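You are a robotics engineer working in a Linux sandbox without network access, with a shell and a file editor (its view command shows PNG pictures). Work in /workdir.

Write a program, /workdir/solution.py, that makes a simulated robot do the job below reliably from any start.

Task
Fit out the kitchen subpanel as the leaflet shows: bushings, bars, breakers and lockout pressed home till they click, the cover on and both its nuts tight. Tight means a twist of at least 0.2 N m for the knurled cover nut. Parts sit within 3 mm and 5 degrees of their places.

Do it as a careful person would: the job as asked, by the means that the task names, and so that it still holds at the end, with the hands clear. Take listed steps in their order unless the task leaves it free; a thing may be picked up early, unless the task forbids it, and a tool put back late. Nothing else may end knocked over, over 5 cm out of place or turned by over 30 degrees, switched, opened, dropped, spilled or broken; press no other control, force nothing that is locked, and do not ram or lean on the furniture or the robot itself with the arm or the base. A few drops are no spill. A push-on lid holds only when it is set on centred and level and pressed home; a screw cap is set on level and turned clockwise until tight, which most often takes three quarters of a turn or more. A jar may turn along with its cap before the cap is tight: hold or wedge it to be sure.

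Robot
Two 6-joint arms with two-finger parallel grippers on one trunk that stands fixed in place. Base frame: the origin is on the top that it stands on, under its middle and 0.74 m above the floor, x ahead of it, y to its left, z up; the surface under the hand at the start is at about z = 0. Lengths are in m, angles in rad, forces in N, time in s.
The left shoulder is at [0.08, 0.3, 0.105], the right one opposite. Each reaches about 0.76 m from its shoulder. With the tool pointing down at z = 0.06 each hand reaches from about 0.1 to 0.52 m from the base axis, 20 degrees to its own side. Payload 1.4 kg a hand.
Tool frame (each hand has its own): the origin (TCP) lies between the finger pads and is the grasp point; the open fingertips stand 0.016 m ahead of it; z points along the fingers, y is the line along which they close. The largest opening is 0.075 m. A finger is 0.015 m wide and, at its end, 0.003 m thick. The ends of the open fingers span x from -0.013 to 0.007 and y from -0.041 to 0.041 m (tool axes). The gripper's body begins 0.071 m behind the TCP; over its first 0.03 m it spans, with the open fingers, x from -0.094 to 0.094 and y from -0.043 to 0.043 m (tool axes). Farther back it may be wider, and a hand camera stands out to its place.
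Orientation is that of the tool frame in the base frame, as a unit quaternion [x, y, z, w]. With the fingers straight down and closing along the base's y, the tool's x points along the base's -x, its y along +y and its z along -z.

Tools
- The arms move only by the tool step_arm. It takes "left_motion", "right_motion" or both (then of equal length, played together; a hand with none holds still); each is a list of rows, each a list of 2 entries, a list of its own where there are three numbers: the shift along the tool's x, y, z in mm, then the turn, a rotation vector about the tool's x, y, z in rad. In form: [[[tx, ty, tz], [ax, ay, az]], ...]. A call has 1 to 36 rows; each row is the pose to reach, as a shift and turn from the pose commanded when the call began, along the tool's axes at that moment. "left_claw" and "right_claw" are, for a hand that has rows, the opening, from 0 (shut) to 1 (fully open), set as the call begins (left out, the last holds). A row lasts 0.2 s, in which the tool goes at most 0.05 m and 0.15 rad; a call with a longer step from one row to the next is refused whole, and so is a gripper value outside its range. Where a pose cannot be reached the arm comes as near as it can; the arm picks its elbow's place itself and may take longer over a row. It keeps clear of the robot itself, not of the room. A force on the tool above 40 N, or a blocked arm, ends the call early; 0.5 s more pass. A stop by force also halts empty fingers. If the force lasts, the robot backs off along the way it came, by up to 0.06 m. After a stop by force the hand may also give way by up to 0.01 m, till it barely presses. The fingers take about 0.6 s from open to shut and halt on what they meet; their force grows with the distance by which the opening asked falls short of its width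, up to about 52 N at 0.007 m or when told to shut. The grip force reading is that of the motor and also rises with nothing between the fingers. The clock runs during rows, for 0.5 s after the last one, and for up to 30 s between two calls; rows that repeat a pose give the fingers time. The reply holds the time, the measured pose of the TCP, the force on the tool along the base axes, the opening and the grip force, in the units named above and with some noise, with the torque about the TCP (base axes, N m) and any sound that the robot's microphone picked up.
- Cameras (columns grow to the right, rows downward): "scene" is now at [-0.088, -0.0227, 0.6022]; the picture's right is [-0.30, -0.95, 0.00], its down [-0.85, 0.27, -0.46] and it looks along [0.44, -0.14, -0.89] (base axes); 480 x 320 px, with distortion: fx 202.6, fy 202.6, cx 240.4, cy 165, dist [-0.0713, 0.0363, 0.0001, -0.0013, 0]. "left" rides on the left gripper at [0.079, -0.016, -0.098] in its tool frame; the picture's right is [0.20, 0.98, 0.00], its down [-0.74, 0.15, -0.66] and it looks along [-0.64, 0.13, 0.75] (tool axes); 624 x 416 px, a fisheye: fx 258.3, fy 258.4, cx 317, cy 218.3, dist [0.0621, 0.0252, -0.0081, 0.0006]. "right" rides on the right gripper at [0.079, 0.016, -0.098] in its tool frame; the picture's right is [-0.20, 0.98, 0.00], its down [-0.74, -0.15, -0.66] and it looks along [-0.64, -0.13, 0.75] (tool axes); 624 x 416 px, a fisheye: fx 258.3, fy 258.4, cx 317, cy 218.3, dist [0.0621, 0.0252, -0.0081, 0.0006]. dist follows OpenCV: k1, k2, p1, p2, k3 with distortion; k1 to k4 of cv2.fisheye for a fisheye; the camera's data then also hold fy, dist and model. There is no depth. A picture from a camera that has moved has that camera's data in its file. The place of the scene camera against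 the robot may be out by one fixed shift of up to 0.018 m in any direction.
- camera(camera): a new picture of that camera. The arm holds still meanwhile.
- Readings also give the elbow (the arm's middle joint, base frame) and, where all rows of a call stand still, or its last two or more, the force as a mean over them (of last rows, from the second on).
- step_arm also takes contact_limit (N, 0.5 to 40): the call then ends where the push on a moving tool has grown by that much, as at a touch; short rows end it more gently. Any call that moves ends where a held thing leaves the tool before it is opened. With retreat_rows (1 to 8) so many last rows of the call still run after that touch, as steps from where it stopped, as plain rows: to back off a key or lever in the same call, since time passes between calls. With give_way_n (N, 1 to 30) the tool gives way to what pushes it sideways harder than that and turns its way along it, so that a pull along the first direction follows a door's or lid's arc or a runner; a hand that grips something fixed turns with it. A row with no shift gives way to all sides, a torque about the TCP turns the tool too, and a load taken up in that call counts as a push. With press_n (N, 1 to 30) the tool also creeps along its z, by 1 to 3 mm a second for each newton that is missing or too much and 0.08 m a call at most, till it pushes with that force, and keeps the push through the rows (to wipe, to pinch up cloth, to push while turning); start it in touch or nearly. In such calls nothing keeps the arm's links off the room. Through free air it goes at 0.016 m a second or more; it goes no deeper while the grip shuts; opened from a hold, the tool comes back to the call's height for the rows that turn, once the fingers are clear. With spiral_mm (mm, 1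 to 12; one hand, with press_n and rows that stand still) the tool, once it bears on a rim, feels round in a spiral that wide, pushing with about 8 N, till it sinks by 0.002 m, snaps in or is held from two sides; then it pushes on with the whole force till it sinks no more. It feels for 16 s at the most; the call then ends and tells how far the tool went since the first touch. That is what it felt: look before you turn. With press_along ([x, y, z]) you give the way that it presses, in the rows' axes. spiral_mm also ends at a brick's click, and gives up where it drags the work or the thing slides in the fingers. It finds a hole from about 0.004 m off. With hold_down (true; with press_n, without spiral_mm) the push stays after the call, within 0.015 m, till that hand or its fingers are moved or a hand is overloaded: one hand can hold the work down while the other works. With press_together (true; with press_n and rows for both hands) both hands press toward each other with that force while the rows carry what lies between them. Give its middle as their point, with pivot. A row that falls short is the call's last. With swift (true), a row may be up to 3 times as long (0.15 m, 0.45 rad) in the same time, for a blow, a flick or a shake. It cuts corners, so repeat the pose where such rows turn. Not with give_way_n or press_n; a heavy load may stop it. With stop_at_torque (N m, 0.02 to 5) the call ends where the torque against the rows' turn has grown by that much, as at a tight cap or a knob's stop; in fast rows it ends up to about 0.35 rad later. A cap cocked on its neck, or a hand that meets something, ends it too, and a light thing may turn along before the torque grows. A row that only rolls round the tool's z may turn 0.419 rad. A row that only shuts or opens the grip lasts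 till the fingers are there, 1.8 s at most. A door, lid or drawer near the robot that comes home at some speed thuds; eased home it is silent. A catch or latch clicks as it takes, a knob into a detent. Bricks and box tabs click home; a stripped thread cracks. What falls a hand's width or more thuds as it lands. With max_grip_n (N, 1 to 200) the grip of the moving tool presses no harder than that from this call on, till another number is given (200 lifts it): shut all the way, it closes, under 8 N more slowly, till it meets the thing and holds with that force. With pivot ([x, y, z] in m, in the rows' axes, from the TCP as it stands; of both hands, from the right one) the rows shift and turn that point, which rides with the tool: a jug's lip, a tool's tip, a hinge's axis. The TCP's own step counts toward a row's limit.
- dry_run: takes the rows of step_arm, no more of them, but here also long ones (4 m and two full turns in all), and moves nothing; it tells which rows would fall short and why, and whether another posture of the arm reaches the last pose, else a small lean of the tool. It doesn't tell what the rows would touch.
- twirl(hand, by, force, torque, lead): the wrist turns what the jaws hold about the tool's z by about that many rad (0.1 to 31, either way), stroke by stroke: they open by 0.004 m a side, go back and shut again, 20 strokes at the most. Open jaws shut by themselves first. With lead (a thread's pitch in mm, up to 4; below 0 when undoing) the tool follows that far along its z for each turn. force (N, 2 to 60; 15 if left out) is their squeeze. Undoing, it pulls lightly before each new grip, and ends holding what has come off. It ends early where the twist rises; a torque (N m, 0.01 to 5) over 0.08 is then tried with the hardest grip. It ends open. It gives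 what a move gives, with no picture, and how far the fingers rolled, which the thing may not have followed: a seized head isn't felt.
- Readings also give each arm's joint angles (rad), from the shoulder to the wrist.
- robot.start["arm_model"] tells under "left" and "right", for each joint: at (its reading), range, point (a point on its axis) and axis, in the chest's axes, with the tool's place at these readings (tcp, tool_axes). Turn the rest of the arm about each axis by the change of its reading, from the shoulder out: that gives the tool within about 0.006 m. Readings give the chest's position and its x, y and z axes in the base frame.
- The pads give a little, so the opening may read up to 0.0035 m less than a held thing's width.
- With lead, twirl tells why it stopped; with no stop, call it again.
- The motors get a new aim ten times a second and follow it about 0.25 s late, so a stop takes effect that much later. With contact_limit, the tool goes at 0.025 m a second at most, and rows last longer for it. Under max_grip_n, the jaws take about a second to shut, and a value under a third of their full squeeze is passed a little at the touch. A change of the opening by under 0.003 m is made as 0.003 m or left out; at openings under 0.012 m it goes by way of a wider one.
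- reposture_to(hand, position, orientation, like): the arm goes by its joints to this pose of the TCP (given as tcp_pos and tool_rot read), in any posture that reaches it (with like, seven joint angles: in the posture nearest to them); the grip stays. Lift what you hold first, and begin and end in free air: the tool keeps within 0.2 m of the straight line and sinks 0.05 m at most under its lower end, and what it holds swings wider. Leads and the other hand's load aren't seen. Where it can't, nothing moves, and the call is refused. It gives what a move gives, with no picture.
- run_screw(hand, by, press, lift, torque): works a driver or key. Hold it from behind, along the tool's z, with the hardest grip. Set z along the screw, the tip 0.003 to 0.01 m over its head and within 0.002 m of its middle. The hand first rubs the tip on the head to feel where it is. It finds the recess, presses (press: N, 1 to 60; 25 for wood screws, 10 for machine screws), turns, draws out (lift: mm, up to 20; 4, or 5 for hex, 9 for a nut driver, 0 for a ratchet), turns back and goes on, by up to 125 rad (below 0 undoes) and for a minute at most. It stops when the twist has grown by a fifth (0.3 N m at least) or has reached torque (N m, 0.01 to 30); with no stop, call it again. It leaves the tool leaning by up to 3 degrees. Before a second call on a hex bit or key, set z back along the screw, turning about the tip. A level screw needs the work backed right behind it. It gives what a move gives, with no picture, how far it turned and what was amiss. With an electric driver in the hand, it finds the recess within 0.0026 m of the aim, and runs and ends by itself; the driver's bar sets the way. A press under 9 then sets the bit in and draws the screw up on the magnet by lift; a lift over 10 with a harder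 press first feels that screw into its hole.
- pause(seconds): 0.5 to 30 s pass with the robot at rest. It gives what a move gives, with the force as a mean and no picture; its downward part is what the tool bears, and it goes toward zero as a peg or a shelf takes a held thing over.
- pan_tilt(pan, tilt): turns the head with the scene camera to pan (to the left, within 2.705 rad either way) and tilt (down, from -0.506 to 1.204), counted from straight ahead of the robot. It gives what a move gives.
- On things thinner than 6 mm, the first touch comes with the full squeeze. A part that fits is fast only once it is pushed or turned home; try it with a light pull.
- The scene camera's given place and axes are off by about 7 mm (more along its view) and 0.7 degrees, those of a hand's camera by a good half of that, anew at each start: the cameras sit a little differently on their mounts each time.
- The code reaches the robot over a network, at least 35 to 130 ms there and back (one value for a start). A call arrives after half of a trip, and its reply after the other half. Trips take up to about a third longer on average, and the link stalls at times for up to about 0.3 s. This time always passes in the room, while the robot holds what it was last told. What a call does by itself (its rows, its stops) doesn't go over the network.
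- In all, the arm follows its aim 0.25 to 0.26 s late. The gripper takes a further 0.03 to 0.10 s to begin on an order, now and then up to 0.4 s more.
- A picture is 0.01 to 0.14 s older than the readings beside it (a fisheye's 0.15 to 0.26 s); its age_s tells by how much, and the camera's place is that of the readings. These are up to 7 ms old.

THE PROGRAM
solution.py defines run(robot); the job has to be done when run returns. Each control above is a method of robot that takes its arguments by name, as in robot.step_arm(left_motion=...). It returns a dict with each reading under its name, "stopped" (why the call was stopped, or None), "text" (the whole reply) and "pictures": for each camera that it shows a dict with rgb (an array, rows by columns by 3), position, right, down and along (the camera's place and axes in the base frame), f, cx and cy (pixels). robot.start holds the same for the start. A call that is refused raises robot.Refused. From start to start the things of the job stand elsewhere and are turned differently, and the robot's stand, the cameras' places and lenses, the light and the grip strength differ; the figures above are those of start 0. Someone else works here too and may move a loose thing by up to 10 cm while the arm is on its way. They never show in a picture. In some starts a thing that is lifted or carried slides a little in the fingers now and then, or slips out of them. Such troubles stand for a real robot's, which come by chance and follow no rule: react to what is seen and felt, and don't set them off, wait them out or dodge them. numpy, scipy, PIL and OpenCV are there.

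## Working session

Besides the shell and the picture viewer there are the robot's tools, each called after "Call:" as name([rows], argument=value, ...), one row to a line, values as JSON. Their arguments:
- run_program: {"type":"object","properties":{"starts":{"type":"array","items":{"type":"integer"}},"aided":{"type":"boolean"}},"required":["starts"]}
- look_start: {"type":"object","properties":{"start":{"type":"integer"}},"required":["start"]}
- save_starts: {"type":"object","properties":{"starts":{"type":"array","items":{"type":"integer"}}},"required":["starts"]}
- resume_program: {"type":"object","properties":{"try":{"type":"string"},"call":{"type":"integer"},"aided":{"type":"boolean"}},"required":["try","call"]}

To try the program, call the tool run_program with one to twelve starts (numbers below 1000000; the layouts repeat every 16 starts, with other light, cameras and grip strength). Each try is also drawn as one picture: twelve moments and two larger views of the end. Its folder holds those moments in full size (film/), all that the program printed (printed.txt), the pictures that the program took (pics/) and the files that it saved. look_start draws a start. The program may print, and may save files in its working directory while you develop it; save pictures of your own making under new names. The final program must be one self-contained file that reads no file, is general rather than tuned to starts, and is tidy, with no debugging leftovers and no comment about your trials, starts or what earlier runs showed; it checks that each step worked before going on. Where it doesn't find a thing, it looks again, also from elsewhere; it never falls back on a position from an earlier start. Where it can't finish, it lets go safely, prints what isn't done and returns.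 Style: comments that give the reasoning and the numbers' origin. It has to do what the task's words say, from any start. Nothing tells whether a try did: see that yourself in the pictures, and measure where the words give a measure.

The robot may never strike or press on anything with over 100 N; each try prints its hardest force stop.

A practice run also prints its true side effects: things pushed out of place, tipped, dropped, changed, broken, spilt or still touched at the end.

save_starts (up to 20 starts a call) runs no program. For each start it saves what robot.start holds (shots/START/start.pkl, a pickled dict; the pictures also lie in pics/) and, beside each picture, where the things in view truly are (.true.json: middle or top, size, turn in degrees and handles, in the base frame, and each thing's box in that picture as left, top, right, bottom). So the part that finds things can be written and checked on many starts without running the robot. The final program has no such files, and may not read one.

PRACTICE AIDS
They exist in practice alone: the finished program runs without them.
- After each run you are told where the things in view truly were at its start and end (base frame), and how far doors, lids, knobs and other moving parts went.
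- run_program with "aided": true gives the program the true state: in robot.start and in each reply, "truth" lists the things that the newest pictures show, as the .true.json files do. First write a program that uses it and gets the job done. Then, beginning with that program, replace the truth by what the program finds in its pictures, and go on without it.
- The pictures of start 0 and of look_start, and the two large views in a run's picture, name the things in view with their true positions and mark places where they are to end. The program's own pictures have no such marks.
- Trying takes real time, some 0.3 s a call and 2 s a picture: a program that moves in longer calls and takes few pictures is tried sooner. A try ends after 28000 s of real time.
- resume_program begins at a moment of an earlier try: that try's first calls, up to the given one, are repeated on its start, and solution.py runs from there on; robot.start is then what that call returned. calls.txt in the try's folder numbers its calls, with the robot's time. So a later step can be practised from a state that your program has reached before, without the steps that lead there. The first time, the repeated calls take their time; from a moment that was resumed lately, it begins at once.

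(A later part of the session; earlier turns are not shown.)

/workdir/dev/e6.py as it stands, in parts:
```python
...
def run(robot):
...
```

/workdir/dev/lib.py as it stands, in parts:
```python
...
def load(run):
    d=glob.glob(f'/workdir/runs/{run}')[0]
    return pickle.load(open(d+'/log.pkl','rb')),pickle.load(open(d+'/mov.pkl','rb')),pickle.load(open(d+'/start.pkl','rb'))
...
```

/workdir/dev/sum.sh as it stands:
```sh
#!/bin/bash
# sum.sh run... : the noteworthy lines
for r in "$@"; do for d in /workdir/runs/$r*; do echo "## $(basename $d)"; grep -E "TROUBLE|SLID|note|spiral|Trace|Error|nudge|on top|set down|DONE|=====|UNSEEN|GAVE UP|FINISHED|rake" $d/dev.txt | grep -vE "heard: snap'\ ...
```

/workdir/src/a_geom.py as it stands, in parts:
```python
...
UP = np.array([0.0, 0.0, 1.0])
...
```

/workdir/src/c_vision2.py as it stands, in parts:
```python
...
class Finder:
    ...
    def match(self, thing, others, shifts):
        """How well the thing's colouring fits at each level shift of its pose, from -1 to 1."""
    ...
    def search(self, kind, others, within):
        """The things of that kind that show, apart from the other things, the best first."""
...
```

Call:
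run_program(starts=[4,14,5])

```text
start 4: the program ran to its end; ended at 1023 s after 651 calls; force stops 2, the hardest at 43 N; side effects: none; picture: runs/013_start4/film.png
truly, at the start (base frame, m): subpanel cover middle [0.322, 0.167, 0.015], turned -79.0 degrees; cable bushing middle [0.264, -0.354, 0.011], turned -123.0 degrees; cable bushing middle [0.198, -0.455, 0.011], turned -104.0 degrees; cable bushing middle [0.138, -0.484, 0.011], turned -109.0 degrees; cable bushing middle [0.115, -0.579, 0.011], turned -109.0 degrees; white neutral bar middle [0.568, -0.056, 0.011], turned -92.0 degrees; green ground bar middle [0.55, 0.124, 0.011], turned -116.0 degrees; wide main breaker middle [0.429, -0.431, 0.034], turned -101.0 degrees; yellow topped breaker middle [0.323, -0.54, 0.034], turned -94.0 degrees; blue topped breaker middle [0.32, -0.414, 0.034], turned -83.0 degrees; white topped breaker middle [0.427, -0.581, 0.034], turned -110.0 degrees; yellow topped breaker middle [0.426, -0.517, 0.034], turned -101.0 degrees; yellow topped breaker middle [0.327, -0.596, 0.034], turned -86.0 degrees; blue topped breaker middle [0.314, -0.484, 0.034], turned -69.0 degrees; knurled cover nut middle [0.6, 0.038, 0.007], turned -62.0 degrees; knurled cover nut middle [0.675, 0.028, 0.007], turned -54.0 degrees
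truly, at the end (base frame, m): subpanel cover middle [0.331, -0.2, 0.077], turned -90.0 degrees; wide main breaker middle [0.375, -0.116, 0.054], turned -90.0 degrees; blue topped breaker middle [0.375, -0.186, 0.054], turned -89.0 degrees; white topped breaker middle [0.375, -0.214, 0.054], turned -90.0 degrees; yellow topped breaker middle [0.375, -0.158, 0.054], turned -90.0 degrees; knurled cover nut middle [0.212, 0.056, 0.007], turned -85.0 degrees; knurled cover nut middle [0.675, 0.028, 0.007], turned -54.0 degrees; handle lockout middle [0.212, -0.68, 0.01], turned 37.0 degrees
solution.py:468: RuntimeWarning: invalid value encountered in divide
  rise = np.einsum("nsc,nc->ns", colour[:, 4:] - colour[:, :-4], step / (0.45 * (step ** 2).sum(1))[:, None])

start 14: the program ran to its end; ended at 1456 s after 812 calls; force stops 0; side effects: none; picture: runs/013_start14/film.png
truly, at the start (base frame, m): subpanel cover middle [0.331, 0.175, 0.015], turned -102.0 degrees; cable bushing middle [0.151, -0.306, 0.011], turned -120.0 degrees; cable bushing middle [0.292, -0.385, 0.011], turned -117.0 degrees; cable bushing middle [0.19, -0.494, 0.011], turned -109.0 degrees; cable bushing middle [0.243, -0.551, 0.011], turned -110.0 degrees; white neutral bar middle [0.486, 0.052, 0.011], turned -91.0 degrees; green ground bar middle [0.539, 0.159, 0.011], turned -125.0 degrees; wide main breaker middle [0.47, -0.326, 0.034], turned -88.0 degrees; yellow topped breaker middle [0.317, -0.531, 0.034], turned -84.0 degrees; blue topped breaker middle [0.378, -0.411, 0.034], turned -104.0 degrees; white topped breaker middle [0.447, -0.598, 0.034], turned -103.0 degrees; yellow topped breaker middle [0.439, -0.496, 0.034], turned -76.0 degrees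; yellow topped breaker middle [0.35, -0.606, 0.034], turned -117.0 degrees; blue topped breaker middle [0.341, -0.465, 0.034], turned -96.0 degrees; knurled cover nut middle [0.619, 0.015, 0.007], turned -67.0 degrees; knurled cover nut middle [0.531, 0.04, 0.007], turned -117.0 degrees
truly, at the end (base frame, m): subpanel cover middle [0.331, -0.201, 0.077], turned -90.0 degrees; cable bushing middle [0.151, -0.306, 0.011], turned -120.0 degrees; cable bushing middle [0.292, -0.385, 0.011], turned -117.0 degrees; wide main breaker middle [0.375, -0.116, 0.054], turned -90.0 degrees; yellow topped breaker middle [0.375, -0.27, 0.054], turned -90.0 degrees; blue topped breaker middle [0.375, -0.186, 0.054], turned -89.0 degrees; white topped breaker middle [0.375, -0.214, 0.054], turned -90.0 degrees; yellow topped breaker middle [0.375, -0.242, 0.054], turned -91.0 degrees; yellow topped breaker middle [0.375, -0.158, 0.054], turned -90.0 degrees; blue topped breaker middle [0.375, -0.298, 0.054], turned -89.0 degrees; knurled cover nut middle [0.3, -0.319, 0.072], turned -168.0 degrees; knurled cover nut middle [0.3, -0.081, 0.072], turned 32.0 degrees; handle lockout middle [0.365, -0.116, 0.086], turned 90.0 degrees

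start 5: the program ran to its end; ended at 1372 s after 786 calls; force stops 1, the hardest at 43 N; side effects: none; picture: runs/013_start5/film.png
truly, at the start (base frame, m): subpanel cover middle [0.28, 0.171, 0.015], turned -75.0 degrees; cable bushing middle [0.219, -0.399, 0.011], turned -111.0 degrees; cable bushing middle [0.23, -0.47, 0.011], turned -58.0 degrees; cable bushing middle [0.153, -0.475, 0.011], turned -101.0 degrees; cable bushing middle [0.251, -0.619, 0.011], turned -96.0 degrees; white neutral bar middle [0.537, 0.033, 0.011], turned -79.0 degrees; green ground bar middle [0.553, 0.131, 0.011], turned -83.0 degrees; wide main breaker middle [0.421, -0.405, 0.034], turned -101.0 degrees; yellow topped breaker middle [0.311, -0.535, 0.034], turned -98.0 degrees; blue topped breaker middle [0.314, -0.417, 0.034], turned -92.0 degrees; white topped breaker middle [0.473, -0.602, 0.034], turned -65.0 degrees; yellow topped breaker middle [0.431, -0.519, 0.034], turned -80.0 degrees; yellow topped breaker middle [0.374, -0.63, 0.034], turned -108.0 degrees; blue topped breaker middle [0.335, -0.485, 0.034], turned -95.0 degrees; knurled cover nut middle [0.448, 0.11, 0.007], turned -95.0 degrees; knurled cover nut middle [0.664, 0.026, 0.007], turned -89.0 degrees
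truly, at the end (base frame, m): subpanel cover middle [0.33, -0.201, 0.077], turned -90.0 degrees; wide main breaker middle [0.375, -0.116, 0.054], turned -90.0 degrees; yellow topped breaker middle [0.375, -0.158, 0.054], turned -90.0 degrees; blue topped breaker middle [0.375, -0.186, 0.054], turned -90.0 degrees; white topped breaker middle [0.375, -0.214, 0.054], turned -90.0 degrees; yellow topped breaker middle [0.375, -0.242, 0.054], turned -90.0 degrees; yellow topped breaker middle [0.375, -0.27, 0.054], turned -90.0 degrees; blue topped breaker middle [0.375, -0.298, 0.054], turned -89.0 degrees; knurled cover nut middle [0.3, -0.081, 0.072], turned -158.0 degrees; knurled cover nut middle [0.3, -0.319, 0.072], turned 159.0 degrees; handle lockout middle [0.365, -0.116, 0.086], turned 90.0 degrees
```

```bash
cd /workdir && ls runs | tail -4 && dev/sum.sh 013
```

```text
012_start7
013_start14
013_start4
013_start5
## 013_start14

<0 bushing>
[118s p19 m40]   note right stopped in row 2 (right hand): the force on the tool changed by as much as was asked; the commanded pose now lies on the r
.
<1 bushing>
[169s p24 m65]   note right stopped in row 3 (right hand): the force on the tool changed by as much as was asked; the commanded pose now lies on the r
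.
<2 bushing>
[179s p26 m69]   note right None ["right hand out of reach, approached as far as the arm can: row 2 (row 2: the arm would meet the robot's body; short
[179s p26 m69] TROUBLE the right arm was stopped: out of reach
[186s p28 m72]   note right None ["right hand out of reach, approached as far as the arm can: row 2 (row 2: the arm would meet the robot's body; short
[186s p28 m72] TROUBLE the right arm was stopped: out of reach
[189s p29 m74]   note right None ["right hand out of reach, approached as far as the arm can: row 2 (row 2: the arm would meet the robot's body; short
[189s p29 m74] TROUBLE IN RECOVERY the right arm was stopped: out of reach
[192s p29 m75]   note right None ["right hand out of reach, approached as far as the arm can: row 1 (row 1: the arm would meet the robot's body; short
[192s p29 m75] TROUBLE the right arm was stopped: out of reach
[199s p31 m78]   note right None ["right hand out of reach, approached as far as the arm can: row 3 (row 3: the arm would meet the robot's body; short
[199s p31 m78] TROUBLE the right arm was stopped: out of reach
[202s p32 m80]   note right None ["right hand out of reach, approached as far as the arm can: row 1 (row 1: the arm would meet the robot's body; short
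[202s p32 m80] TROUBLE IN RECOVERY the right arm was stopped: out of reach
[206s p33 m82]   note right None ["right hand out of reach, approached as far as the arm can: row 2 (row 2: the arm would meet the robot's body; short
[206s p33 m82] TROUBLE the right arm was stopped: out of reach
[210s p35 m84] GAVE UP bushing

<3 bushing>
[213s p35 m85]   note right None ["right hand out of reach, approached as far as the arm can: row 2 (row 2: the arm would meet the robot's body; short
[213s p35 m85] TROUBLE the right arm was stopped: out of reach
[221s p37 m88]   note right None ["right hand out of reach, approached as far as the arm can: row 3 (row 3: the arm would meet the robot's body; short
[221s p37 m88] TROUBLE the right arm was stopped: out of reach
[230s p39 m91]   note right None ["right hand out of reach, approached as far as the arm can: row 4 (row 4: the arm would meet the robot's body; short
[230s p39 m91] TROUBLE the right arm was stopped: out of reach
[232s p40 m92] TROUBLE IN RECOVERY the way up or down is out of reach
[236s p40 m93]   note right None ["right hand out of reach, approached as far as the arm can: row 1 (row 1: the arm would meet the robot's body; short
[236s p40 m93] TROUBLE the right arm was stopped: out of reach
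[238s p41 m94] TROUBLE IN RECOVERY the way up or down is out of reach
[241s p41 m95]   note right None ["right hand out of reach, approached as far as the arm can: row 1 (row 1: the arm would meet the robot's body; short
[241s p41 m95] TROUBLE the right arm was stopped: out of reach
[243s p42 m96] TROUBLE IN RECOVERY the way up or down is out of reach
[243s p42 m96] GAVE UP bushing

<4 neutral>
[249s p43 m98]   UNSEEN neutral
[273s p46 m114] TROUBLE the fingers missed the neutral
[294s p50 m127] TROUBLE the fingers missed the neutral
[302s p54 m131]   UNSEEN neutral
[314s p59 m136] TROUBLE the neutral can't be made out
[374s p67 m167]   note right stopped in row 3 (right hand): the force on the tool changed by as much as was asked; the commanded pose now lies on the 
.
<5 ground>
[412s p71 m187]   set down at [0.18 0.02 0.  ] 30 0.26
[474s p76 m215]   note right stopped in row 2 (right hand): the force on the tool changed by as much as was asked; the commanded pose now lies on the 
.
<6 main>
[518s p81 m238]   note right stopped in row 3 (right hand): the force on the tool changed by as much as was asked; the commanded pose now lies on the 
.
<7 yellow>
[562s p86 m258]   note right stopped in row 2 (right hand): the force on the tool changed by as much as was asked; the commanded pose now lies on the 
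.
<8 blue>
[604s p91 m284]   note right stopped in row 2 (right hand): the force on the tool changed by as much as was asked; the commanded pose now lies on the 
.
<9 white>
[649s p96 m307]   note right stopped in row 2 (right hand): the force on the tool changed by as much as was asked; the commanded pose now lies on the 
.
<10 yellow>
[691s p101 m332]   note right stopped in row 2 (right hand): the force on the tool changed by as much as was asked; the commanded pose now lies on the
.
<11 yellow>
[729s p106 m353]   note right stopped in row 3 (right hand): the force on the tool changed by as much as was asked; the commanded pose now lies on the
.
<12 blue>
[770s p111 m376]   note right stopped in row 2 (right hand): the force on the tool changed by as much as was asked; the commanded pose now lies on the
.
<13 cover>
[815s p117 m402]   note right stopped in row 2 (right hand): the force on the tool changed by as much as was asked; the commanded pose now lies on the
.
<14 nut>
[851s p121 m422]   set down at [0.2  0.04 0.  ] -150 0.21
[851s p121 m422] TROUBLE no clear way for the left arm
[853s p122 m423]   set down at [0.2  0.04 0.  ] -150 0.21
[912s p129 m452]   spiral
[929s p129 m453]   note right None ['the right tool went since the first touch: [-0.0005, 0.0007, 0.0001]']
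[932s p129 m455]   note right stopped in row 2 (right hand): the force on the tool changed by as much as was asked; the commanded pose now lies on the
[932s p129 m455] TROUBLE the nut doesn't go in
[933s p130 m456]   set down at [ 0.18 -0.24  0.  ] -135 0.41
[978s p136 m480]   spiral
[995s p136 m481]   note right None ['the right tool went since the first touch: [0.0005, 0.0003, -0.0001]']
[998s p136 m483]   note right stopped in row 2 (right hand): the force on the tool changed by as much as was asked; the commanded pose now lies on the
[998s p136 m483] TROUBLE the nut doesn't go in
[1008s p139 m490]   spiral
[1024s p139 m491]   note right stopped in row 5 (right hand): it sank and bears again, or is held from two sides ['the right tool went since the first
[1027s p139 m493]   note right stopped in row 2 (right hand): the force on the tool changed by as much as was asked; the commanded pose now lies on th
.
<15 nut>
[1208s p143 m565]   set down at [0.2  0.04 0.  ] -15 0.21
.
<16 lockout>
[1447s p153 m655]   note right stopped in row 3 (right hand): the force on the tool changed by as much as was asked; the commanded pose now lies on th
.[1456s p154 m658] FINISHED 15

## 013_start4

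<0 bushing>
[159s p27 m51]   note right stopped in row 3 (right hand): the force on the tool changed by as much as was asked; the commanded pose now lies on the r
.
<1 bushing>
[198s p32 m70]     SLID 4.3 [0.6 3.2 1. ]
[212s p32 m79]   note right stopped in row 2 (right hand): the force on the tool changed by as much as was asked; the commanded pose now lies on the r
.
<2 bushing>
[256s p37 m101]   note right stopped in row 3 (right hand): the force on the tool changed by as much as was asked; the commanded pose now lies on the 
.
<3 bushing>
[259s p38 m103]   rake right [ 0.259 -0.349 -0.003] [-0.7   1.89 -2.39  0.84  0.48 -0.54] 0.0 [-0.056 -0.021 -0.   ]
[264s p39 m104]   rake right [ 0.259 -0.349 -0.003] [-0.7   1.89 -2.39  0.84  0.48 -0.54] 0.0 [-0.056 -0.021 -0.   ]
[266s p40 m105]   rake right [ 0.259 -0.349 -0.003] [-0.7   1.89 -2.39  0.84  0.48 -0.54] 0.0 [-0.056 -0.021 -0.   ]
[272s p40 m109]   rake on [ 4.1 -0.1  0.3] [ 0.2 -0.4  3.6]
[276s p41 m110]   note right None ["right hand out of reach, approached as far as the arm can: row 15 (row 15: the arm would meet the robot's body; sh
[276s p41 m110]   raked [-44.3 -19.5   1. ] [2.5 0.6 4.5]
[320s p48 m136]   note right stopped in row 2 (right hand): the force on the tool changed by as much as was asked; the commanded pose now lies on the 
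.
<4 neutral>
[374s p55 m167]   nudge [-3.5 -2.6 28.5] [ -0.9 -12.6  36.9]
[375s p55 m168]   note right stopped in row 2 (right hand): the force on the tool passed its limit at 43 N (the readings are from after the stop) ['st
[376s p55 m169]   note right None ['stops so far: 1, the hardest at 43 N']
[377s p55 m170]   note right stopped in row 2 (right hand): the force on the tool changed by as much as was asked; the commanded pose now lies on the 
[379s p55 m171]   note right None ['stops so far: 1, the hardest at 43 N']
[381s p55 m172]   note right None ['stops so far: 1, the hardest at 43 N']
[385s p56 m173]   note right None ['stops so far: 1, the hardest at 43 N']
[387s p56 m174]   note right None ['stops so far: 1, the hardest at 43 N']
[388s p56 m175]   note right None ['stops so far: 1, the hardest at 43 N']
[388s p56 m176]   note right None ['stops so far: 1, the hardest at 43 N']
[389s p56 m177]   note right None ['stops so far: 1, the hardest at 43 N']
[392s p56 m178]   note right None ['stops so far: 1, the hardest at 43 N']
[392s p56 m178]   on top [ 0.2 -0.8  7.4] [-2.1 -0.8  5.6]
[394s p56 m179]   note right None ['stops so far: 1, the hardest at 43 N']
[396s p56 m180]   note right None ['stops so far: 1, the hardest at 43 N']
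[398s p56 m181]   note right None ['stops so far: 1, the hardest at 43 N']
[399s p56 m182]   note right None ['stops so far: 1, the hardest at 43 N']
[399s p56 m182]   nudge [-0.9 -2.3 39.4] [ 5.1  2.2 34.2]
[400s p56 m183]   note right None ['stops so far: 1, the hardest at 43 N']
[400s p56 m183]   nudge [-1.3 -1.9 39.1] [ 3.3  1.4 35.9]
[402s p56 m184]   note right stopped in row 3 (right hand): the force on the tool passed its limit at 41 N (the readings are from after the stop) ['st
[403s p56 m185]   note right None ['stops so far: 2, the hardest at 43 N']
[404s p56 m186]   note right stopped in row 2 (right hand): the force on the tool changed by as much as was asked; the commanded pose now lies on the 
[406s p56 m187]   note right None ['stops so far: 2, the hardest at 43 N']
[408s p56 m188]   note right None ['stops so far: 2, the hardest at 43 N']
[408s p57 m188] TROUBLE the neutral isn't home
[410s p58 m189]   note right None ['stops so far: 2, the hardest at 43 N']
[411s p58 m190]   note right None ['stops so far: 2, the hardest at 43 N']
[417s p59 m191]   note right None ['stops so far: 2, the hardest at 43 N']
[420s p60 m192]   note right None ['stops so far: 2, the hardest at 43 N']
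[420s p61 m192] TROUBLE the neutral can't be gripped where it is
[422s p62 m193]   note right None ['stops so far: 2, the hardest at 43 N']
[424s p62 m194]   note right None ['stops so far: 2, the hardest at 43 N']
[424s p63 m194] TROUBLE no neutral is within reach
[428s p64 m195]   note right None ['stops so far: 2, the hardest at 43 N']
[430s p64 m196]   note right None ['stops so far: 2, the hardest at 43 N']
[436s p65 m197]   note right None ['stops so far: 2, the hardest at 43 N']
[439s p66 m198]   note right None ['stops so far: 2, the hardest at 43 N']
[443s p67 m199]   note right None ['stops so far: 2, the hardest at 43 N']
[447s p68 m200]   note right None ['stops so far: 2, the hardest at 43 N']
[450s p69 m201]   note right None ['stops so far: 2, the hardest at 43 N']
[455s p70 m202]   note right None ['stops so far: 2, the hardest at 43 N']
[459s p71 m203]   note right None ['stops so far: 2, the hardest at 43 N']
[465s p72 m204]   note right None ['stops so far: 2, the hardest at 43 N']
[468s p72 m205]   note left None ['stops so far: 2, the hardest at 43 N']
[475s p73 m206]   note left None ['stops so far: 2, the hardest at 43 N']
[477s p74 m207]   note left None ['stops so far: 2, the hardest at 43 N']
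[479s p75 m208]   note left None ['stops so far: 2, the hardest at 43 N']
[480s p76 m209]   note left None ['stops so far: 2, the hardest at 43 N']
[481s p76 m210]   note left None ['stops so far: 2, the hardest at 43 N']
[482s p76 m211]   note left None ['stops so far: 2, the hardest at 43 N']
[484s p76 m212]   note left None ['stops so far: 2, the hardest at 43 N']
[486s p76 m213]   note left None ['stops so far: 2, the hardest at 43 N']
[487s p76 m214]   note left None ['stops so far: 2, the hardest at 43 N']
[488s p76 m215]   note left None ['stops so far: 2, the hardest at 43 N']
[489s p76 m216]   note left None ['stops so far: 2, the hardest at 43 N']
[490s p76 m217]   note left None ['stops so far: 2, the hardest at 43 N']
[491s p76 m218]   note left None ['stops so far: 2, the hardest at 43 N']
[493s p76 m219]   note left None ['stops so far: 2, the hardest at 43 N']
[495s p76 m220]   note left None ['stops so far: 2, the hardest at 43 N']
[495s p76 m220] TROUBLE the fingers missed the neutral
[497s p77 m221]   note left None ['stops so far: 2, the hardest at 43 N']
[499s p77 m222]   note left None ['stops so far: 2, the hardest at 43 N']
[506s p78 m223]   note left None ['stops so far: 2, the hardest at 43 N']
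[508s p79 m224]   note left None ['stops so far: 2, the hardest at 43 N']
[510s p80 m225]   note left None ['stops so far: 2, the hardest at 43 N']
[510s p80 m226]   note left None ['stops so far: 2, the hardest at 43 N']
[512s p80 m227]   note left None ['stops so far: 2, the hardest at 43 N']
[513s p80 m228]   note left None ['stops so far: 2, the hardest at 43 N']
[515s p80 m229]   note left None ['stops so far: 2, the hardest at 43 N']
[516s p80 m230]   note left None ['stops so far: 2, the hardest at 43 N']
[517s p80 m231]   note left None ['stops so far: 2, the hardest at 43 N']
[518s p80 m232]   note left None ['stops so far: 2, the hardest at 43 N']
[519s p80 m233]   note left None ['stops so far: 2, the hardest at 43 N']
[519s p80 m234]   note left None ['stops so far: 2, the hardest at 43 N']
[521s p80 m235]   note left None ['stops so far: 2, the hardest at 43 N']
[523s p80 m236]   note left None ['stops so far: 2, the hardest at 43 N']
[525s p80 m237]   note left None ['stops so far: 2, the hardest at 43 N']
[525s p80 m237] TROUBLE the fingers missed the neutral
[527s p81 m238]   note left None ['stops so far: 2, the hardest at 43 N']
[528s p81 m239]   note left None ['stops so far: 2, the hardest at 43 N']
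[528s p82 m239] GAVE UP neutral

<5 ground>
[532s p82 m240]   note left None ['stops so far: 2, the hardest at 43 N']
[534s p83 m241]   note left None ['stops so far: 2, the hardest at 43 N']
[536s p84 m242]   note left None ['stops so far: 2, the hardest at 43 N']
[537s p84 m243]   note left None ['stops so far: 2, the hardest at 43 N']
[538s p84 m244]   note left None ['stops so far: 2, the hardest at 43 N']
[538s p84 m245]   note left None ['stops so far: 2, the hardest at 43 N']
[539s p84 m246]   note left None ['stops so far: 2, the hardest at 43 N']
[540s p84 m247]   note left None ['stops so far: 2, the hardest at 43 N']
[542s p84 m248]   note left None ['stops so far: 2, the hardest at 43 N']
[544s p84 m249]   note left None ['stops so far: 2, the hardest at 43 N']
< truncated lines 223-918 >
... p109 m469]   note right None ['stops so far: 1, the hardest at 43 N']
[927s p109 m470]   note right None ['stops so far: 1, the hardest at 43 N']
[928s p109 m471]   note right None ['stops so far: 1, the hardest at 43 N']
[928s p109 m472]   note right None ['stops so far: 1, the hardest at 43 N']
[929s p109 m473]   note right None ['stops so far: 1, the hardest at 43 N']
[932s p109 m474]   note right None ['stops so far: 1, the hardest at 43 N']
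[938s p109 m475]   note right None ['stops so far: 1, the hardest at 43 N']
[940s p109 m476]   note right None ['stops so far: 1, the hardest at 43 N']
[943s p109 m477]   note right None ['stops so far: 1, the hardest at 43 N']
[944s p109 m478]   note right None ['stops so far: 1, the hardest at 43 N']
[945s p109 m479]   note right None ['stops so far: 1, the hardest at 43 N']
[947s p109 m480]   note right None ['stops so far: 1, the hardest at 43 N']
[954s p109 m481]   note right None ['stops so far: 1, the hardest at 43 N']
[955s p109 m482]   note right None ['stops so far: 1, the hardest at 43 N']
[958s p109 m483]   note right None ['stops so far: 1, the hardest at 43 N']
[959s p109 m484]   note right None ['stops so far: 1, the hardest at 43 N']
[960s p109 m485]   note right None ['stops so far: 1, the hardest at 43 N']
[962s p109 m486]   note right None ['stops so far: 1, the hardest at 43 N']
[969s p109 m487]   note right None ['stops so far: 1, the hardest at 43 N']
[970s p109 m488]   note right None ['stops so far: 1, the hardest at 43 N']
[974s p109 m489]   note right None ['stops so far: 1, the hardest at 43 N']
[975s p109 m490]   note right None ['stops so far: 1, the hardest at 43 N']
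[976s p109 m491]   note right None ['stops so far: 1, the hardest at 43 N']
[978s p109 m492]   note right None ['stops so far: 1, the hardest at 43 N']
[985s p109 m493]   note right None ['stops so far: 1, the hardest at 43 N']
[986s p109 m494]   note right None ['stops so far: 1, the hardest at 43 N']
[989s p109 m495]   note right None ['stops so far: 1, the hardest at 43 N']
[990s p109 m496]   note right None ['stops so far: 1, the hardest at 43 N']
[991s p109 m497]   note right None ['stops so far: 1, the hardest at 43 N']
[992s p109 m498]   note right None ['stops so far: 1, the hardest at 43 N']
[994s p109 m499]   note right None ['stops so far: 1, the hardest at 43 N']
[1001s p109 m500]   note right None ['stops so far: 1, the hardest at 43 N']
[1002s p109 m501]   note right None ['stops so far: 1, the hardest at 43 N']
[1006s p109 m502]   note right None ['stops so far: 1, the hardest at 43 N']
[1006s p109 m503]   note right None ['stops so far: 1, the hardest at 43 N']
[1008s p109 m504]   note right None ['stops so far: 1, the hardest at 43 N']
[1016s p109 m505]   note right None ['stops so far: 1, the hardest at 43 N']
[1017s p109 m506]   note right None ['stops so far: 1, the hardest at 43 N']
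[1020s p109 m507]   note right None ['stops so far: 1, the hardest at 43 N']
[1021s p109 m508]   note right None ['stops so far: 1, the hardest at 43 N']
[1022s p109 m509]   note right None ['stops so far: 1, the hardest at 43 N']
[1023s p109 m510]   note right None ['stops so far: 1, the hardest at 43 N']
[1025s p109 m511]   note right None ['stops so far: 1, the hardest at 43 N']
[1032s p109 m512]   note right None ['stops so far: 1, the hardest at 43 N']
[1034s p109 m513]   note right None ['stops so far: 1, the hardest at 43 N']
[1037s p109 m514]   note right None ['stops so far: 1, the hardest at 43 N']
[1039s p109 m515]   note right None ['stops so far: 1, the hardest at 43 N']
[1044s p109 m518]   note right None ['stops so far: 1, the hardest at 43 N']
[1045s p109 m519]   note right None ['stops so far: 1, the hardest at 43 N']
.
<15 nut>
[1045s p110 m519]   rake left [ 0.665  0.03  -0.008] [-0.34  0.42 -0.55  0.9  -0.06  1.48] 0.0 [-0.055  0.024 -0.   ]
[1054s p110 m520]   note right None ['stops so far: 1, the hardest at 43 N']
[1060s p110 m521]   note left None ['stops so far: 1, the hardest at 43 N']
[1060s p111 m521]   rake left [ 0.665  0.029 -0.004] [-0.35  0.43 -0.54  0.89 -0.06  1.48] 0.0 [-0.055  0.025 -0.   ]
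[1061s p111 m522]   note left None ['stops so far: 1, the hardest at 43 N']
[1061s p112 m522]   rake left [ 0.663  0.026 -0.002] [-0.35  0.43 -0.54  0.88 -0.06  1.48] 0.0 [-0.055  0.025 -0.   ]
[1063s p112 m523]   note left None ['stops so far: 1, the hardest at 43 N']
[1064s p112 m524]   note left None ['stops so far: 1, the hardest at 43 N']
[1065s p112 m525]   note left None ['stops so far: 1, the hardest at 43 N']
[1066s p112 m526]   note left None ['stops so far: 1, the hardest at 43 N']
[1066s p112 m527]   note left None ['stops so far: 1, the hardest at 43 N']
[1069s p112 m528]   note left None ['stops so far: 1, the hardest at 43 N']
[1069s p112 m528]   rake on [ 3.5 -1.8 -1.3] [-0.5  0.7  4.1]
[1072s p113 m529]   note left None ['stops so far: 1, the hardest at 43 N']
[1072s p113 m529]   raked [-35.2  15.6  -3.2] [ 5.7 -2.5  4. ]
[1074s p114 m530]   note left None ['stops so far: 1, the hardest at 43 N']
[1077s p114 m531]   note left None ['stops so far: 1, the hardest at 43 N']
[1081s p115 m532]   note left None ['stops so far: 1, the hardest at 43 N']
[1083s p116 m533]   note left None ['stops so far: 1, the hardest at 43 N']
[1084s p117 m534]   note left None ['stops so far: 1, the hardest at 43 N']
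[1085s p117 m535]   note left None ['stops so far: 1, the hardest at 43 N']
[1086s p117 m536]   note left None ['stops so far: 1, the hardest at 43 N']
[1087s p117 m537]   note left None ['stops so far: 1, the hardest at 43 N']
[1088s p117 m538]   note left None ['stops so far: 1, the hardest at 43 N']
[1089s p117 m539]   note left None ['stops so far: 1, the hardest at 43 N']
[1090s p117 m540]   note left None ['stops so far: 1, the hardest at 43 N']
[1092s p117 m541]   note left None ['stops so far: 1, the hardest at 43 N']
[1093s p117 m542]   note left None ['stops so far: 1, the hardest at 43 N']
[1094s p117 m543]   note left None ['stops so far: 1, the hardest at 43 N']
[1096s p117 m544]   note left None ['stops so far: 1, the hardest at 43 N']
[1097s p117 m545]   note left None ['stops so far: 1, the hardest at 43 N']
[1098s p117 m546]   note left None ['stops so far: 1, the hardest at 43 N']
[1099s p117 m547]   note left None ['stops so far: 1, the hardest at 43 N']
[1101s p118 m548]   note left None ['stops so far: 1, the hardest at 43 N']
[1101s p118 m548]   set down at [0.2  0.04 0.  ] -45 0.23
[1108s p118 m549]   note left None ['stops so far: 1, the hardest at 43 N']
[1111s p119 m550]   note left None ['stops so far: 1, the hardest at 43 N']
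[1114s p119 m551]   note left None ['stops so far: 1, the hardest at 43 N']
[1116s p119 m552]   note left None ['stops so far: 1, the hardest at 43 N']
[1118s p119 m553]   note left None ['stops so far: 1, the hardest at 43 N']
[1122s p119 m554]   note left None ['stops so far: 1, the hardest at 43 N']
[1128s p119 m555]   note right None ['stops so far: 1, the hardest at 43 N']
[1130s p120 m556]   note right None ['stops so far: 1, the hardest at 43 N']
[1132s p121 m557]   note right None ['stops so far: 1, the hardest at 43 N']
[1132s p121 m558]   note right None ['stops so far: 1, the hardest at 43 N']
[1134s p121 m559]   note right None ['stops so far: 1, the hardest at 43 N']
[1134s p121 m560]   note right None ['stops so far: 1, the hardest at 43 N']
[1137s p121 m561]   note right None ['stops so far: 1, the hardest at 43 N']
[1138s p121 m562]   note right None ['stops so far: 1, the hardest at 43 N']
[1139s p121 m563]   note right None ['stops so far: 1, the hardest at 43 N']
[1141s p121 m564]   note right None ['stops so far: 1, the hardest at 43 N']
[1143s p122 m565]   note right None ['stops so far: 1, the hardest at 43 N']
[1150s p122 m566]   note right None ['stops so far: 1, the hardest at 43 N']
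[1151s p123 m567]   note right None ['stops so far: 1, the hardest at 43 N']
[1152s p123 m568]   note right None ['stops so far: 1, the hardest at 43 N']
[1153s p123 m569]   note right None ['stops so far: 1, the hardest at 43 N']
[1153s p123 m570]   note right None ['stops so far: 1, the hardest at 43 N']
[1157s p123 m571]   note right None ['stops so far: 1, the hardest at 43 N']
[1161s p123 m572]   note right None ['stops so far: 1, the hardest at 43 N']
[1162s p123 m573]   note right None ['stops so far: 1, the hardest at 43 N']
[1165s p123 m574]   note right None ['stops so far: 1, the hardest at 43 N']
[1168s p123 m575]   note right None ['stops so far: 1, the hardest at 43 N']
[1174s p123 m576]   note right None ['stops so far: 1, the hardest at 43 N']
[1176s p123 m577]   note right None ['stops so far: 1, the hardest at 43 N']
[1179s p123 m578]   note right None ['stops so far: 1, the hardest at 43 N']
[1180s p123 m579]   note right None ['stops so far: 1, the hardest at 43 N']
[1182s p123 m580]   note right None ['stops so far: 1, the hardest at 43 N']
[1189s p123 m581]   note right None ['stops so far: 1, the hardest at 43 N']
[1190s p123 m582]   note right None ['stops so far: 1, the hardest at 43 N']
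[1194s p123 m583]   note right None ['stops so far: 1, the hardest at 43 N']
[1196s p123 m584]   note right None ['stops so far: 1, the hardest at 43 N']
[1202s p123 m585]   note right None ['stops so far: 1, the hardest at 43 N']
[1204s p123 m586]   note right None ['stops so far: 1, the hardest at 43 N']
[1208s p123 m587]   note right None ['stops so far: 1, the hardest at 43 N']
[1208s p123 m588]   note right None ['stops so far: 1, the hardest at 43 N']
[1210s p123 m589]   note right None ['stops so far: 1, the hardest at 43 N']
[1217s p123 m590]   note right None ['stops so far: 1, the hardest at 43 N']
[1219s p123 m591]   note right None ['stops so far: 1, the hardest at 43 N']
[1222s p123 m592]   note right None ['stops so far: 1, the hardest at 43 N']
[1223s p123 m593]   note right None ['stops so far: 1, the hardest at 43 N']
[1224s p123 m594]   note right None ['stops so far: 1, the hardest at 43 N']
[1226s p123 m595]   note right None ['stops so far: 1, the hardest at 43 N']
[1233s p123 m596]   note right None ['stops so far: 1, the hardest at 43 N']
[1234s p123 m597]   note right None ['stops so far: 1, the hardest at 43 N']
[1237s p123 m598]   note right None ['stops so far: 1, the hardest at 43 N']
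[1238s p123 m599]   note right None ['stops so far: 1, the hardest at 43 N']
[1239s p123 m600]   note right None ['stops so far: 1, the hardest at 43 N']
[1240s p123 m601]   note right None ['stops so far: 1, the hardest at 43 N']
[1242s p123 m602]   note right None ['stops so far: 1, the hardest at 43 N']
[1249s p123 m603]   note right None ['stops so far: 1, the hardest at 43 N']
[1250s p123 m604]   note right None ['stops so far: 1, the hardest at 43 N']
[1254s p123 m605]   note right None ['stops so far: 1, the hardest at 43 N']
[1256s p123 m606]   note right None ['stops so far: 1, the hardest at 43 N']
[1263s p123 m607]   note right None ['stops so far: 1, the hardest at 43 N']
[1264s p123 m608]   note right None ['stops so far: 1, the hardest at 43 N']
[1267s p123 m609]   note right None ['stops so far: 1, the hardest at 43 N']
[1268s p123 m610]   note right None ['stops so far: 1, the hardest at 43 N']
[1270s p123 m611]   note right None ['stops so far: 1, the hardest at 43 N']
[1277s p123 m612]   note right None ['stops so far: 1, the hardest at 43 N']
[1279s p123 m613]   note right None ['stops so far: 1, the hardest at 43 N']
[1282s p123 m614]   note right None ['stops so far: 1, the hardest at 43 N']
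[1283s p123 m615]   note right None ['stops so far: 1, the hardest at 43 N']
[1284s p123 m616]   note right None ['stops so far: 1, the hardest at 43 N']
[1286s p123 m617]   note right None ['stops so far: 1, the hardest at 43 N']
[1293s p123 m618]   note right None ['stops so far: 1, the hardest at 43 N']
[1294s p123 m619]   note right None ['stops so far: 1, the hardest at 43 N']
[1297s p123 m620]   note right None ['stops so far: 1, the hardest at 43 N']
[1300s p123 m621]   note right None ['stops so far: 1, the hardest at 43 N']
[1304s p123 m624]   note right None ['stops so far: 1, the hardest at 43 N']
[1306s p123 m625]   note right None ['stops so far: 1, the hardest at 43 N']
.
<16 lockout>
[1310s p124 m626]   note right None ['stops so far: 1, the hardest at 43 N']
[1312s p125 m627]   note right None ['stops so far: 1, the hardest at 43 N']
[1313s p126 m628]   note right None ['stops so far: 1, the hardest at 43 N']
[1314s p126 m629]   note right None ['stops so far: 1, the hardest at 43 N']
[1315s p126 m630]   note right None ['stops so far: 1, the hardest at 43 N']
[1316s p126 m631]   note right None ['stops so far: 1, the hardest at 43 N']
[1316s p126 m632]   note right None ['stops so far: 1, the hardest at 43 N']
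[1318s p126 m633]   note right None ['stops so far: 1, the hardest at 43 N']
[1319s p126 m634]   note right None ['stops so far: 1, the hardest at 43 N']
[1321s p126 m635]   note right None ['stops so far: 1, the hardest at 43 N']
[1322s p126 m636]   note right None ['stops so far: 1, the hardest at 43 N']
[1323s p126 m637]   note right None ['stops so far: 1, the hardest at 43 N']
[1324s p126 m638]   note right None ['stops so far: 1, the hardest at 43 N']
[1325s p126 m639]   note right None ['stops so far: 1, the hardest at 43 N']
[1327s p126 m640]   note right None ['stops so far: 1, the hardest at 43 N']
[1329s p127 m641]   note right None ['stops so far: 1, the hardest at 43 N']
[1337s p127 m642]   note right None ['stops so far: 1, the hardest at 43 N']
[1338s p127 m643]   note right None ['stops so far: 1, the hardest at 43 N']
[1338s p128 m644]   note right None ['stops so far: 1, the hardest at 43 N']
[1339s p128 m645]   note right None ['stops so far: 1, the hardest at 43 N']
[1343s p128 m646]   note right None ['stops so far: 1, the hardest at 43 N']
[1343s p129 m646]   spiral
[1352s p129 m647]   note right stopped in row 5 (right hand): it sank and bears again, or is held from two sides ['the right tool went since the first
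[1354s p129 m648]   note right None ['stops so far: 1, the hardest at 43 N']
[1355s p129 m649]   note right stopped in row 2 (right hand): the force on the tool changed by as much as was asked; the commanded pose now lies on th
[1357s p129 m650]   note right None ['stops so far: 1, the hardest at 43 N']
[1359s p129 m651]   note right None ['heard: snap', 'stops so far: 1, the hardest at 43 N']
[1361s p129 m652]   note right None ['stops so far: 1, the hardest at 43 N']
[1362s p129 m653]   note right stopped in row 2 (right hand): the force on the tool changed by as much as was asked; the commanded pose now lies on th
[1364s p129 m654]   note right None ['stops so far: 1, the hardest at 43 N']
[1365s p129 m655]   note right None ['stops so far: 1, the hardest at 43 N']
.[1371s p130 m656]   note right None ['stops so far: 1, the hardest at 43 N']
[1371s p130 m656] FINISHED 17
```

```bash
cd /workdir && cat > dev/sum.py <<'EOF'
import sys,glob,re
# sum.py run... : the noteworthy lines;  sum.py run a b : all lines (but noise) between times a and b
def clean(l):
    l=re.sub(r",? ?'stops so far[^']*'","",l.rstrip())
    if 'note' in l and (l.endswith('None []') or 'changed by as much' in l): return None
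    l=l.replace('; the commanded pose is now the measured one','').replace(' (right hand)','').replace(' (the readings are from after the stop)','').replace('hand out of reach, approached as far as the arm can','OOR')
    return re.sub(r'  +',' ',l)
args=sys.argv[1:]
span=None
if len(args)==3 and args[1].isdigit() and '_' in args[0]: span=(int(args[1]),int(args[2])); args=args[:1]
for r in args:
  for d in sorted(glob.glob(f'/workdir/runs/{r}'+('' if '_' in r else '*'))):
    print('##',d.split('/')[-1]); head=None; n=0
    for l in open(d+'/dev.txt'):
        l=clean(l)
        if not l: continue
        if span:
            m=re.match(r'\[(\d+)s',l)
            if not m or span[0]<=int(m.group(1))<=span[1]: print(l[:210])
            continue
        if '=====' in l: head=' '.join(l.split('=====')[1].split()[:2]); n=0; continue
        if 'DONE' in l and l.endswith('1'): continue
        if not re.search('TROUBLE|SLID|note|spiral$|Trace|Error|on top|DONE|UNSEEN|GAVE UP|FINISHED|raked|File',l) or re.search(r"heard: (snap|click)'\]$|torque",l): continue
        n+=1
        if n>14 and not re.search('GAVE|FINISHED|Error|File',l): continue
        print((f'<{head}> ' if head else '   ')+l[:140]); head=None
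EOF
python dev/sum.py 013_start4 013_start5 | cut -c1-150
```

```text
## 013_start4
<1 bushing> [198s p32 m70] SLID 4.3 [0.6 3.2 1. ]
<3 bushing> [276s p41 m110] note right None ["right OOR: row 15 (row 15: the arm would meet the robot's body; short by 0.001 m and 0.0 rad)"]
   [276s p41 m110] raked [-44.3 -19.5 1. ] [2.5 0.6 4.5]
<4 neutral> [375s p55 m168] note right stopped in row 2: the force on the tool passed its limit at 43 N [, 'stopped in row 2: the force on the tool pa
   [392s p56 m178] on top [ 0.2 -0.8 7.4] [-2.1 -0.8 5.6]
   [402s p56 m184] note right stopped in row 3: the force on the tool passed its limit at 41 N [, 'stopped in row 3: the force on the tool pass
   [408s p57 m188] TROUBLE the neutral isn't home
   [420s p61 m192] TROUBLE the neutral can't be gripped where it is
   [424s p63 m194] TROUBLE no neutral is within reach
   [495s p76 m220] TROUBLE the fingers missed the neutral
   [525s p80 m237] TROUBLE the fingers missed the neutral
   [528s p82 m239] GAVE UP neutral
<11 yellow> [852s p119 m416] SLID 3.6 [0.2 2.8 3.4]
   [858s p120 m421] SLID 3.6 [0.3 2.8 3.4]
   [860s p121 m422] SLID 3.6 [0.3 2.7 3.7]
<14 nut> [1023s p138 m513] Traceback (most recent call last):
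    File "solution.py", line 2121, in run
    File "solution.py", line 2015, in fit_part
    File "solution.py", line 1858, in fetch
    File "solution.py", line 1660, in pick
    File "solution.py", line 1619, in hover
    File "solution.py", line 1434, in update
    File "solution.py", line 707, in search
    File "solution.py", line 679, in best_of
    File "solution.py", line 679, in <genexpr>
    File "solution.py", line 675, in confirm
    File "solution.py", line 643, in match
    File "solution.py", line 631, in pattern
    File "solution.py", line 631, in <genexpr>
   ValueError: arange: cannot compute length
## 013_start5
<3 bushing> [231s p33 m107] note right stopped in row 2: the force on the tool passed its limit at 43 N [, 'stopped in row 2: the force on the tool pa
   [231s p33 m107] TROUBLE the right arm was stopped: stopped in row 2: the force on the tool passed its limit at 43 N
<4 neutral> [314s p45 m151] spiral
   [329s p45 m152] note right stopped in row 5: it sank and bears again, or is held from two sides ['the right tool went since the first touch:
<13 cover> [768s p94 m393] TROUBLE no clear way for the right arm
   [769s p95 m394] TROUBLE no clear way for the right arm
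   [771s p96 m395] TROUBLE IN RECOVERY no clear way for the right arm
   [771s p96 m395] TROUBLE no clear way for the right arm
<15 nut> [1072s p113 m529] raked [-35.2 15.6 -3.2] [ 5.7 -2.5 4. ]
<16 lockout> [1343s p129 m646] spiral
   [1352s p129 m647] note right stopped in row 5: it sank and bears again, or is held from two sides ['the right tool went since the first touc
   [1371s p130 m656] FINISHED 17
```

```bash
cd /workdir && python - <<'EOF'
import pickle,glob,re
for d in sorted(glob.glob('runs/*/mov.pkl')):
    for i,m in enumerate(pickle.load(open(d,'rb'))):
        for e in m.get('extra',[]):
            if "robot's body" in e: print(d.split('/')[1],i,m['q'].round(2),m['T'][:3,3].round(3),e[60:330])
EOF
```

```text
013_start14 68 [-0.29  2.14 -2.09 -0.06 -0.02 -0.54] [ 0.154 -0.307  0.098] ow 2 (row 2: the arm would meet the robot's body; short by 0.013 m and 0.0 rad)
013_start14 71 [-0.31  2.13 -2.04 -0.1  -0.01 -0.53] [ 0.154 -0.308  0.11 ] ow 2 (row 2: the arm would meet the robot's body; short by 0.006 m and 0.0 rad)
013_start14 73 [-0.31  2.14 -2.04 -0.11 -0.01 -0.53] [ 0.154 -0.308  0.111] ow 2 (row 2: the arm would meet the robot's body; short by 0.011 m and 0.0 rad)
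013_start14 74 [-0.3   2.13 -2.04 -0.1  -0.02 -0.53] [ 0.154 -0.308  0.11 ] ow 1 (row 1: the arm would meet the robot's body; short by 0.007 m and 0.0 rad)
013_start14 77 [-0.31  2.15 -2.04 -0.11 -0.   -0.52] [ 0.154 -0.307  0.113] ow 3 (row 3: the arm would meet the robot's body; short by 0.01 m and 0.017 rad)
013_start14 79 [-0.31  2.16 -2.04 -0.11 -0.   -0.52] [ 0.154 -0.307  0.113] ow 1 (row 1: the arm would meet the robot's body; short by 0.004 m and 0.0 rad)
013_start14 81 [-0.32  2.14 -2.11 -0.04 -0.01 -0.52] [ 0.154 -0.309  0.094] ow 2 (row 2: the arm would meet the robot's body; short by 0.008 m and 0.0 rad)
013_start14 84 [-0.33  2.12 -2.02 -0.13 -0.01 -0.54] [ 0.155 -0.309  0.116] ow 2 (row 2: the arm would meet the robot's body; short by 0.002 m and 0.052 rad)
013_start14 87 [-0.43  2.16 -2.   -0.15  0.05 -0.53] [ 0.155 -0.31   0.125] ow 3 (row 3: the arm would meet the robot's body; short by 0.011 m and 0.087 rad)
013_start14 90 [-0.58  2.23 -2.02 -0.15  0.15 -0.45] [ 0.155 -0.307  0.129] ow 4 (row 4: the arm would meet the robot's body; short by 0.013 m and 0.122 rad)
013_start14 92 [-0.58  2.23 -2.02 -0.15  0.15 -0.45] [ 0.154 -0.307  0.128] ow 1 (row 1: the arm would meet the robot's body; short by 0.004 m and 0.035 rad)
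013_start14 94 [-0.58  2.23 -2.02 -0.15  0.15 -0.46] [ 0.154 -0.307  0.128] ow 1 (row 1: the arm would meet the robot's body; short by 0.004 m and 0.035 rad)
013_start4 109 [-1.03  1.91 -2.41  0.67  0.63 -0.18] [ 0.226 -0.365  0.029] ow 15 (row 15: the arm would meet the robot's body; short by 0.001 m and 0.0 rad)
```

```bash
cd /workdir && python dev/sum.py 013_start4 322 425 | grep -v "box \|ckpt"
```

```text
## 013_start4
[324s p49 m138] check 1.0 49 [ 0.1 -0.4 -0.1 -0.7 0.9 0. ]
[324s p49 m138] DONE bushing in place 1
[324s p49 m138] ===== 4 neutral cpu 36
[329s p50 m139] see ground 0.0 0.88 109 0.34 [-6.6 7.2 2.1 0.2 -0. 1. ]
[329s p50 m139] pick right neutral 76 [ 3.8 15.1 -5.9 0. 0. -0.5] z -9.9 cost 1.1 lean 0.5 0.1
[331s p51 m140] see ground 0.0 0.88 142 0.32 [-4.2 6.1 2.9 0.1 0.2 1. ]
[331s p51 m140] pick right neutral 76 [ 0.8 -2.1 0.4 0. 0. -0.2] z -9.5 cost 1.2 lean 0.6 0.1
[333s p52 m141] see ground 0.0 0.88 79 0.3 [-2.2 3.4 4.6 0.1 0.3 1.5]
[333s p52 m141] pick right neutral 21 [ 0.7 5.3 3.8 0. 0. -0.5] z -5.7 cost 1.2 lean 0.6 0.1
[343s p52 m149] bench 5.7 [5.8 1.7 4.8]
[348s p52 m154] at grasp [-0.5 0.4 -3.4] [-5. -1.9 -2.1]
[350s p52 m155] gripped 8.6 10.4 [1.2 0.9 0. ] [-6.1 -1.6 -1.2]
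[350s p53 m155] hold 0.46 94 [ 0.1 -0.7 0.1 0.3 -0. 0.1]
[358s p54 m157] held 589 0.81 [-0.1 0.1 0.1] 0.81 [-0.2 0.2 -0. ] 8.6
[358s p54 m157] align neutral 14 [ 1.2 -3.7 2.5 -0.2 -0.5 0.5]
[362s p55 m161] held 589 0.80 [ 0. -0.1 0. ] 0.80 [ 0. -0.1 0. ] 8.6
[362s p55 m161] align neutral 14 [ 0.1 0.1 -1.3 0. 0.2 -0.5]
[366s p55 m163] lowered [-0.5 0.6 4.6 0.2 0.2 -0.2] [-0.2 0.2 4. ]
[368s p55 m164] press 14 [-1.1 -3.8 34.6] [-2.2 -5.6 17.1] 8.6
[370s p55 m165] press 21 [-1.6 -3.9 33.7] [-2.4 -5. 20.6] 8.6
[372s p55 m166] press 30 [-3.3 -2.8 28.8] [-1.9 -9.4 32.3] 9.0
[374s p55 m167] nudge [-3.5 -2.6 28.5] [ -0.9 -12.6 36.9]
[375s p55 m168] note right stopped in row 2: the force on the tool passed its limit at 43 N [, 'stopped in row 2: the force on the tool passed its limit at 43 N']
[381s p56 m172] check 0.75 104 [ 0.1 -2.8 3.5 -2.3 -0.2 -0.1]
[392s p56 m178] on top [ 0.2 -0.8 7.4] [-2.1 -0.8 5.6]
[394s p56 m179] press 14 [ 1.3 -0.6 44.5] [ 3.6 1.8 16.2] 30.0
[396s p56 m180] press 21 [ 1.6 -1.2 43.7] [ 1.4 -0.2 20.3] 30.0
[398s p56 m181] press 30 [-0.9 -2.2 39.8] [ 3.5 1.6 29.6] 30.0
[399s p56 m182] nudge [-0.9 -2.3 39.4] [ 5.1 2.2 34.2]
[400s p56 m183] nudge [-1.3 -1.9 39.1] [ 3.3 1.4 35.9]
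[402s p56 m184] note right stopped in row 3: the force on the tool passed its limit at 41 N [, 'stopped in row 3: the force on the tool passed its limit at 41 N']
[408s p57 m188] check 0.76 102 [ 0.4 0.8 2.5 -0.2 0.4 1.8]
[408s p57 m188] TROUBLE the neutral isn't home
[417s p60 m191] pick right neutral 76 [ 0.8 2.6 -5.6 0. 0. 0. ] z 13.9 cost 0.89 lean 0.0 0.0
[420s p61 m192] pick right neutral 21 [ -3.6 -13.3 -14.4 0. 0. -7. ] z -0.5 cost 0.89 lean 0.0 0.0
[420s p61 m192] TROUBLE the neutral can't be gripped where it is
[424s p63 m194] TROUBLE no neutral is within reach
 File "solution.py", line 2121, in run
 try: job.fit_part(stp); break
 ~~~~~~~~~~~~^^^^^
 File "solution.py", line 2015, in fit_part
 self.fetch(step)
 ~~~~~~~~~~^^^^^^
 File "solution.py", line 1858, in fetch
 self.pick(self.right, self.set_down(arm, then), then)
 ~~~~~~~~~^^^^^^^^^^^^^^^^^^^^^^^^^^^^^^^^^^^^^^^^^^^^
 File "solution.py", line 1660, in pick
 grasp, height = self.hover(arm, part, then)
 ~~~~~~~~~~^^^^^^^^^^^^^^^^^
 File "solution.py", line 1619, in hover
 self.world.update(view)
 ~~~~~~~~~~~~~~~~~^^^^^^
 File "solution.py", line 1434, in update
 for part in finder.search(kind, self.things() + held, NEAR):
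 ~~~~~~~~~~~~~^^^^^^^^^^^^^^^^^^^^^^^^^^^^^^^^^^
 File "solution.py", line 707, in search
 mark, fit = self.best_of(kind, [T for match, T in self.poses_at(kind, patch, around) if match > 0.05], around)
 ~~~~~~~~~~~~^^^^^^^^^^^^^^^^^^^^^^^^^^^^^^^^^^^^^^^^^^^^^^^^^^^^^^^^^^^^^^^^^^^^^^^^^^^^^^^^^^^^^^
 File "solution.py", line 679, in best_of
 return max((self.confirm(kind, T, others) for T in poses), key=lambda tried: tried[0], default=(0.0, None))
 File "solution.py", line 679, in <genexpr>
 return max((self.confirm(kind, T, others) for T in poses), key=lambda tried: tried[0], default=(0.0, None))
 ~~~~~~~~~~~~^^^^^^^^^^^^^^^^^
 File "solution.py", line 675, in confirm
 match = self.match(Thing(kind, fit.T), others, np.zeros((1, 3)))[0] if fit.count >= FEW else 0.0
 ~~~~~~~~~~^^^^^^^^^^^^^^^^^^^^^^^^^^^^^^^^^^^^^^^^^^^^^^
 File "solution.py", line 643, in match
 (skin, ring), key = self.pattern(thing, others), MARKS[thing.kind].colour
 ~~~~~~~~~~~~^^^^^^^^^^^^^^^
 File "solution.py", line 631, in pattern
 us, vs = (np.arange(a - 2.5 * cell, b + 2.5 * cell, cell) for a, b in zip(uv.min(0), uv.max(0)))
 ^^^^^^
 File "solution.py", line 631, in <genexpr>
 us, vs = (np.arange(a - 2.5 * cell, b + 2.5 * cell, cell) for a, b in zip(uv.min(0), uv.max(0)))
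 ~~~~~~~~~^^^^^^^^^^^^^^^^^^^^^^^^^^^^^^^^^^^^^^
ValueError: arange: cannot compute length
```

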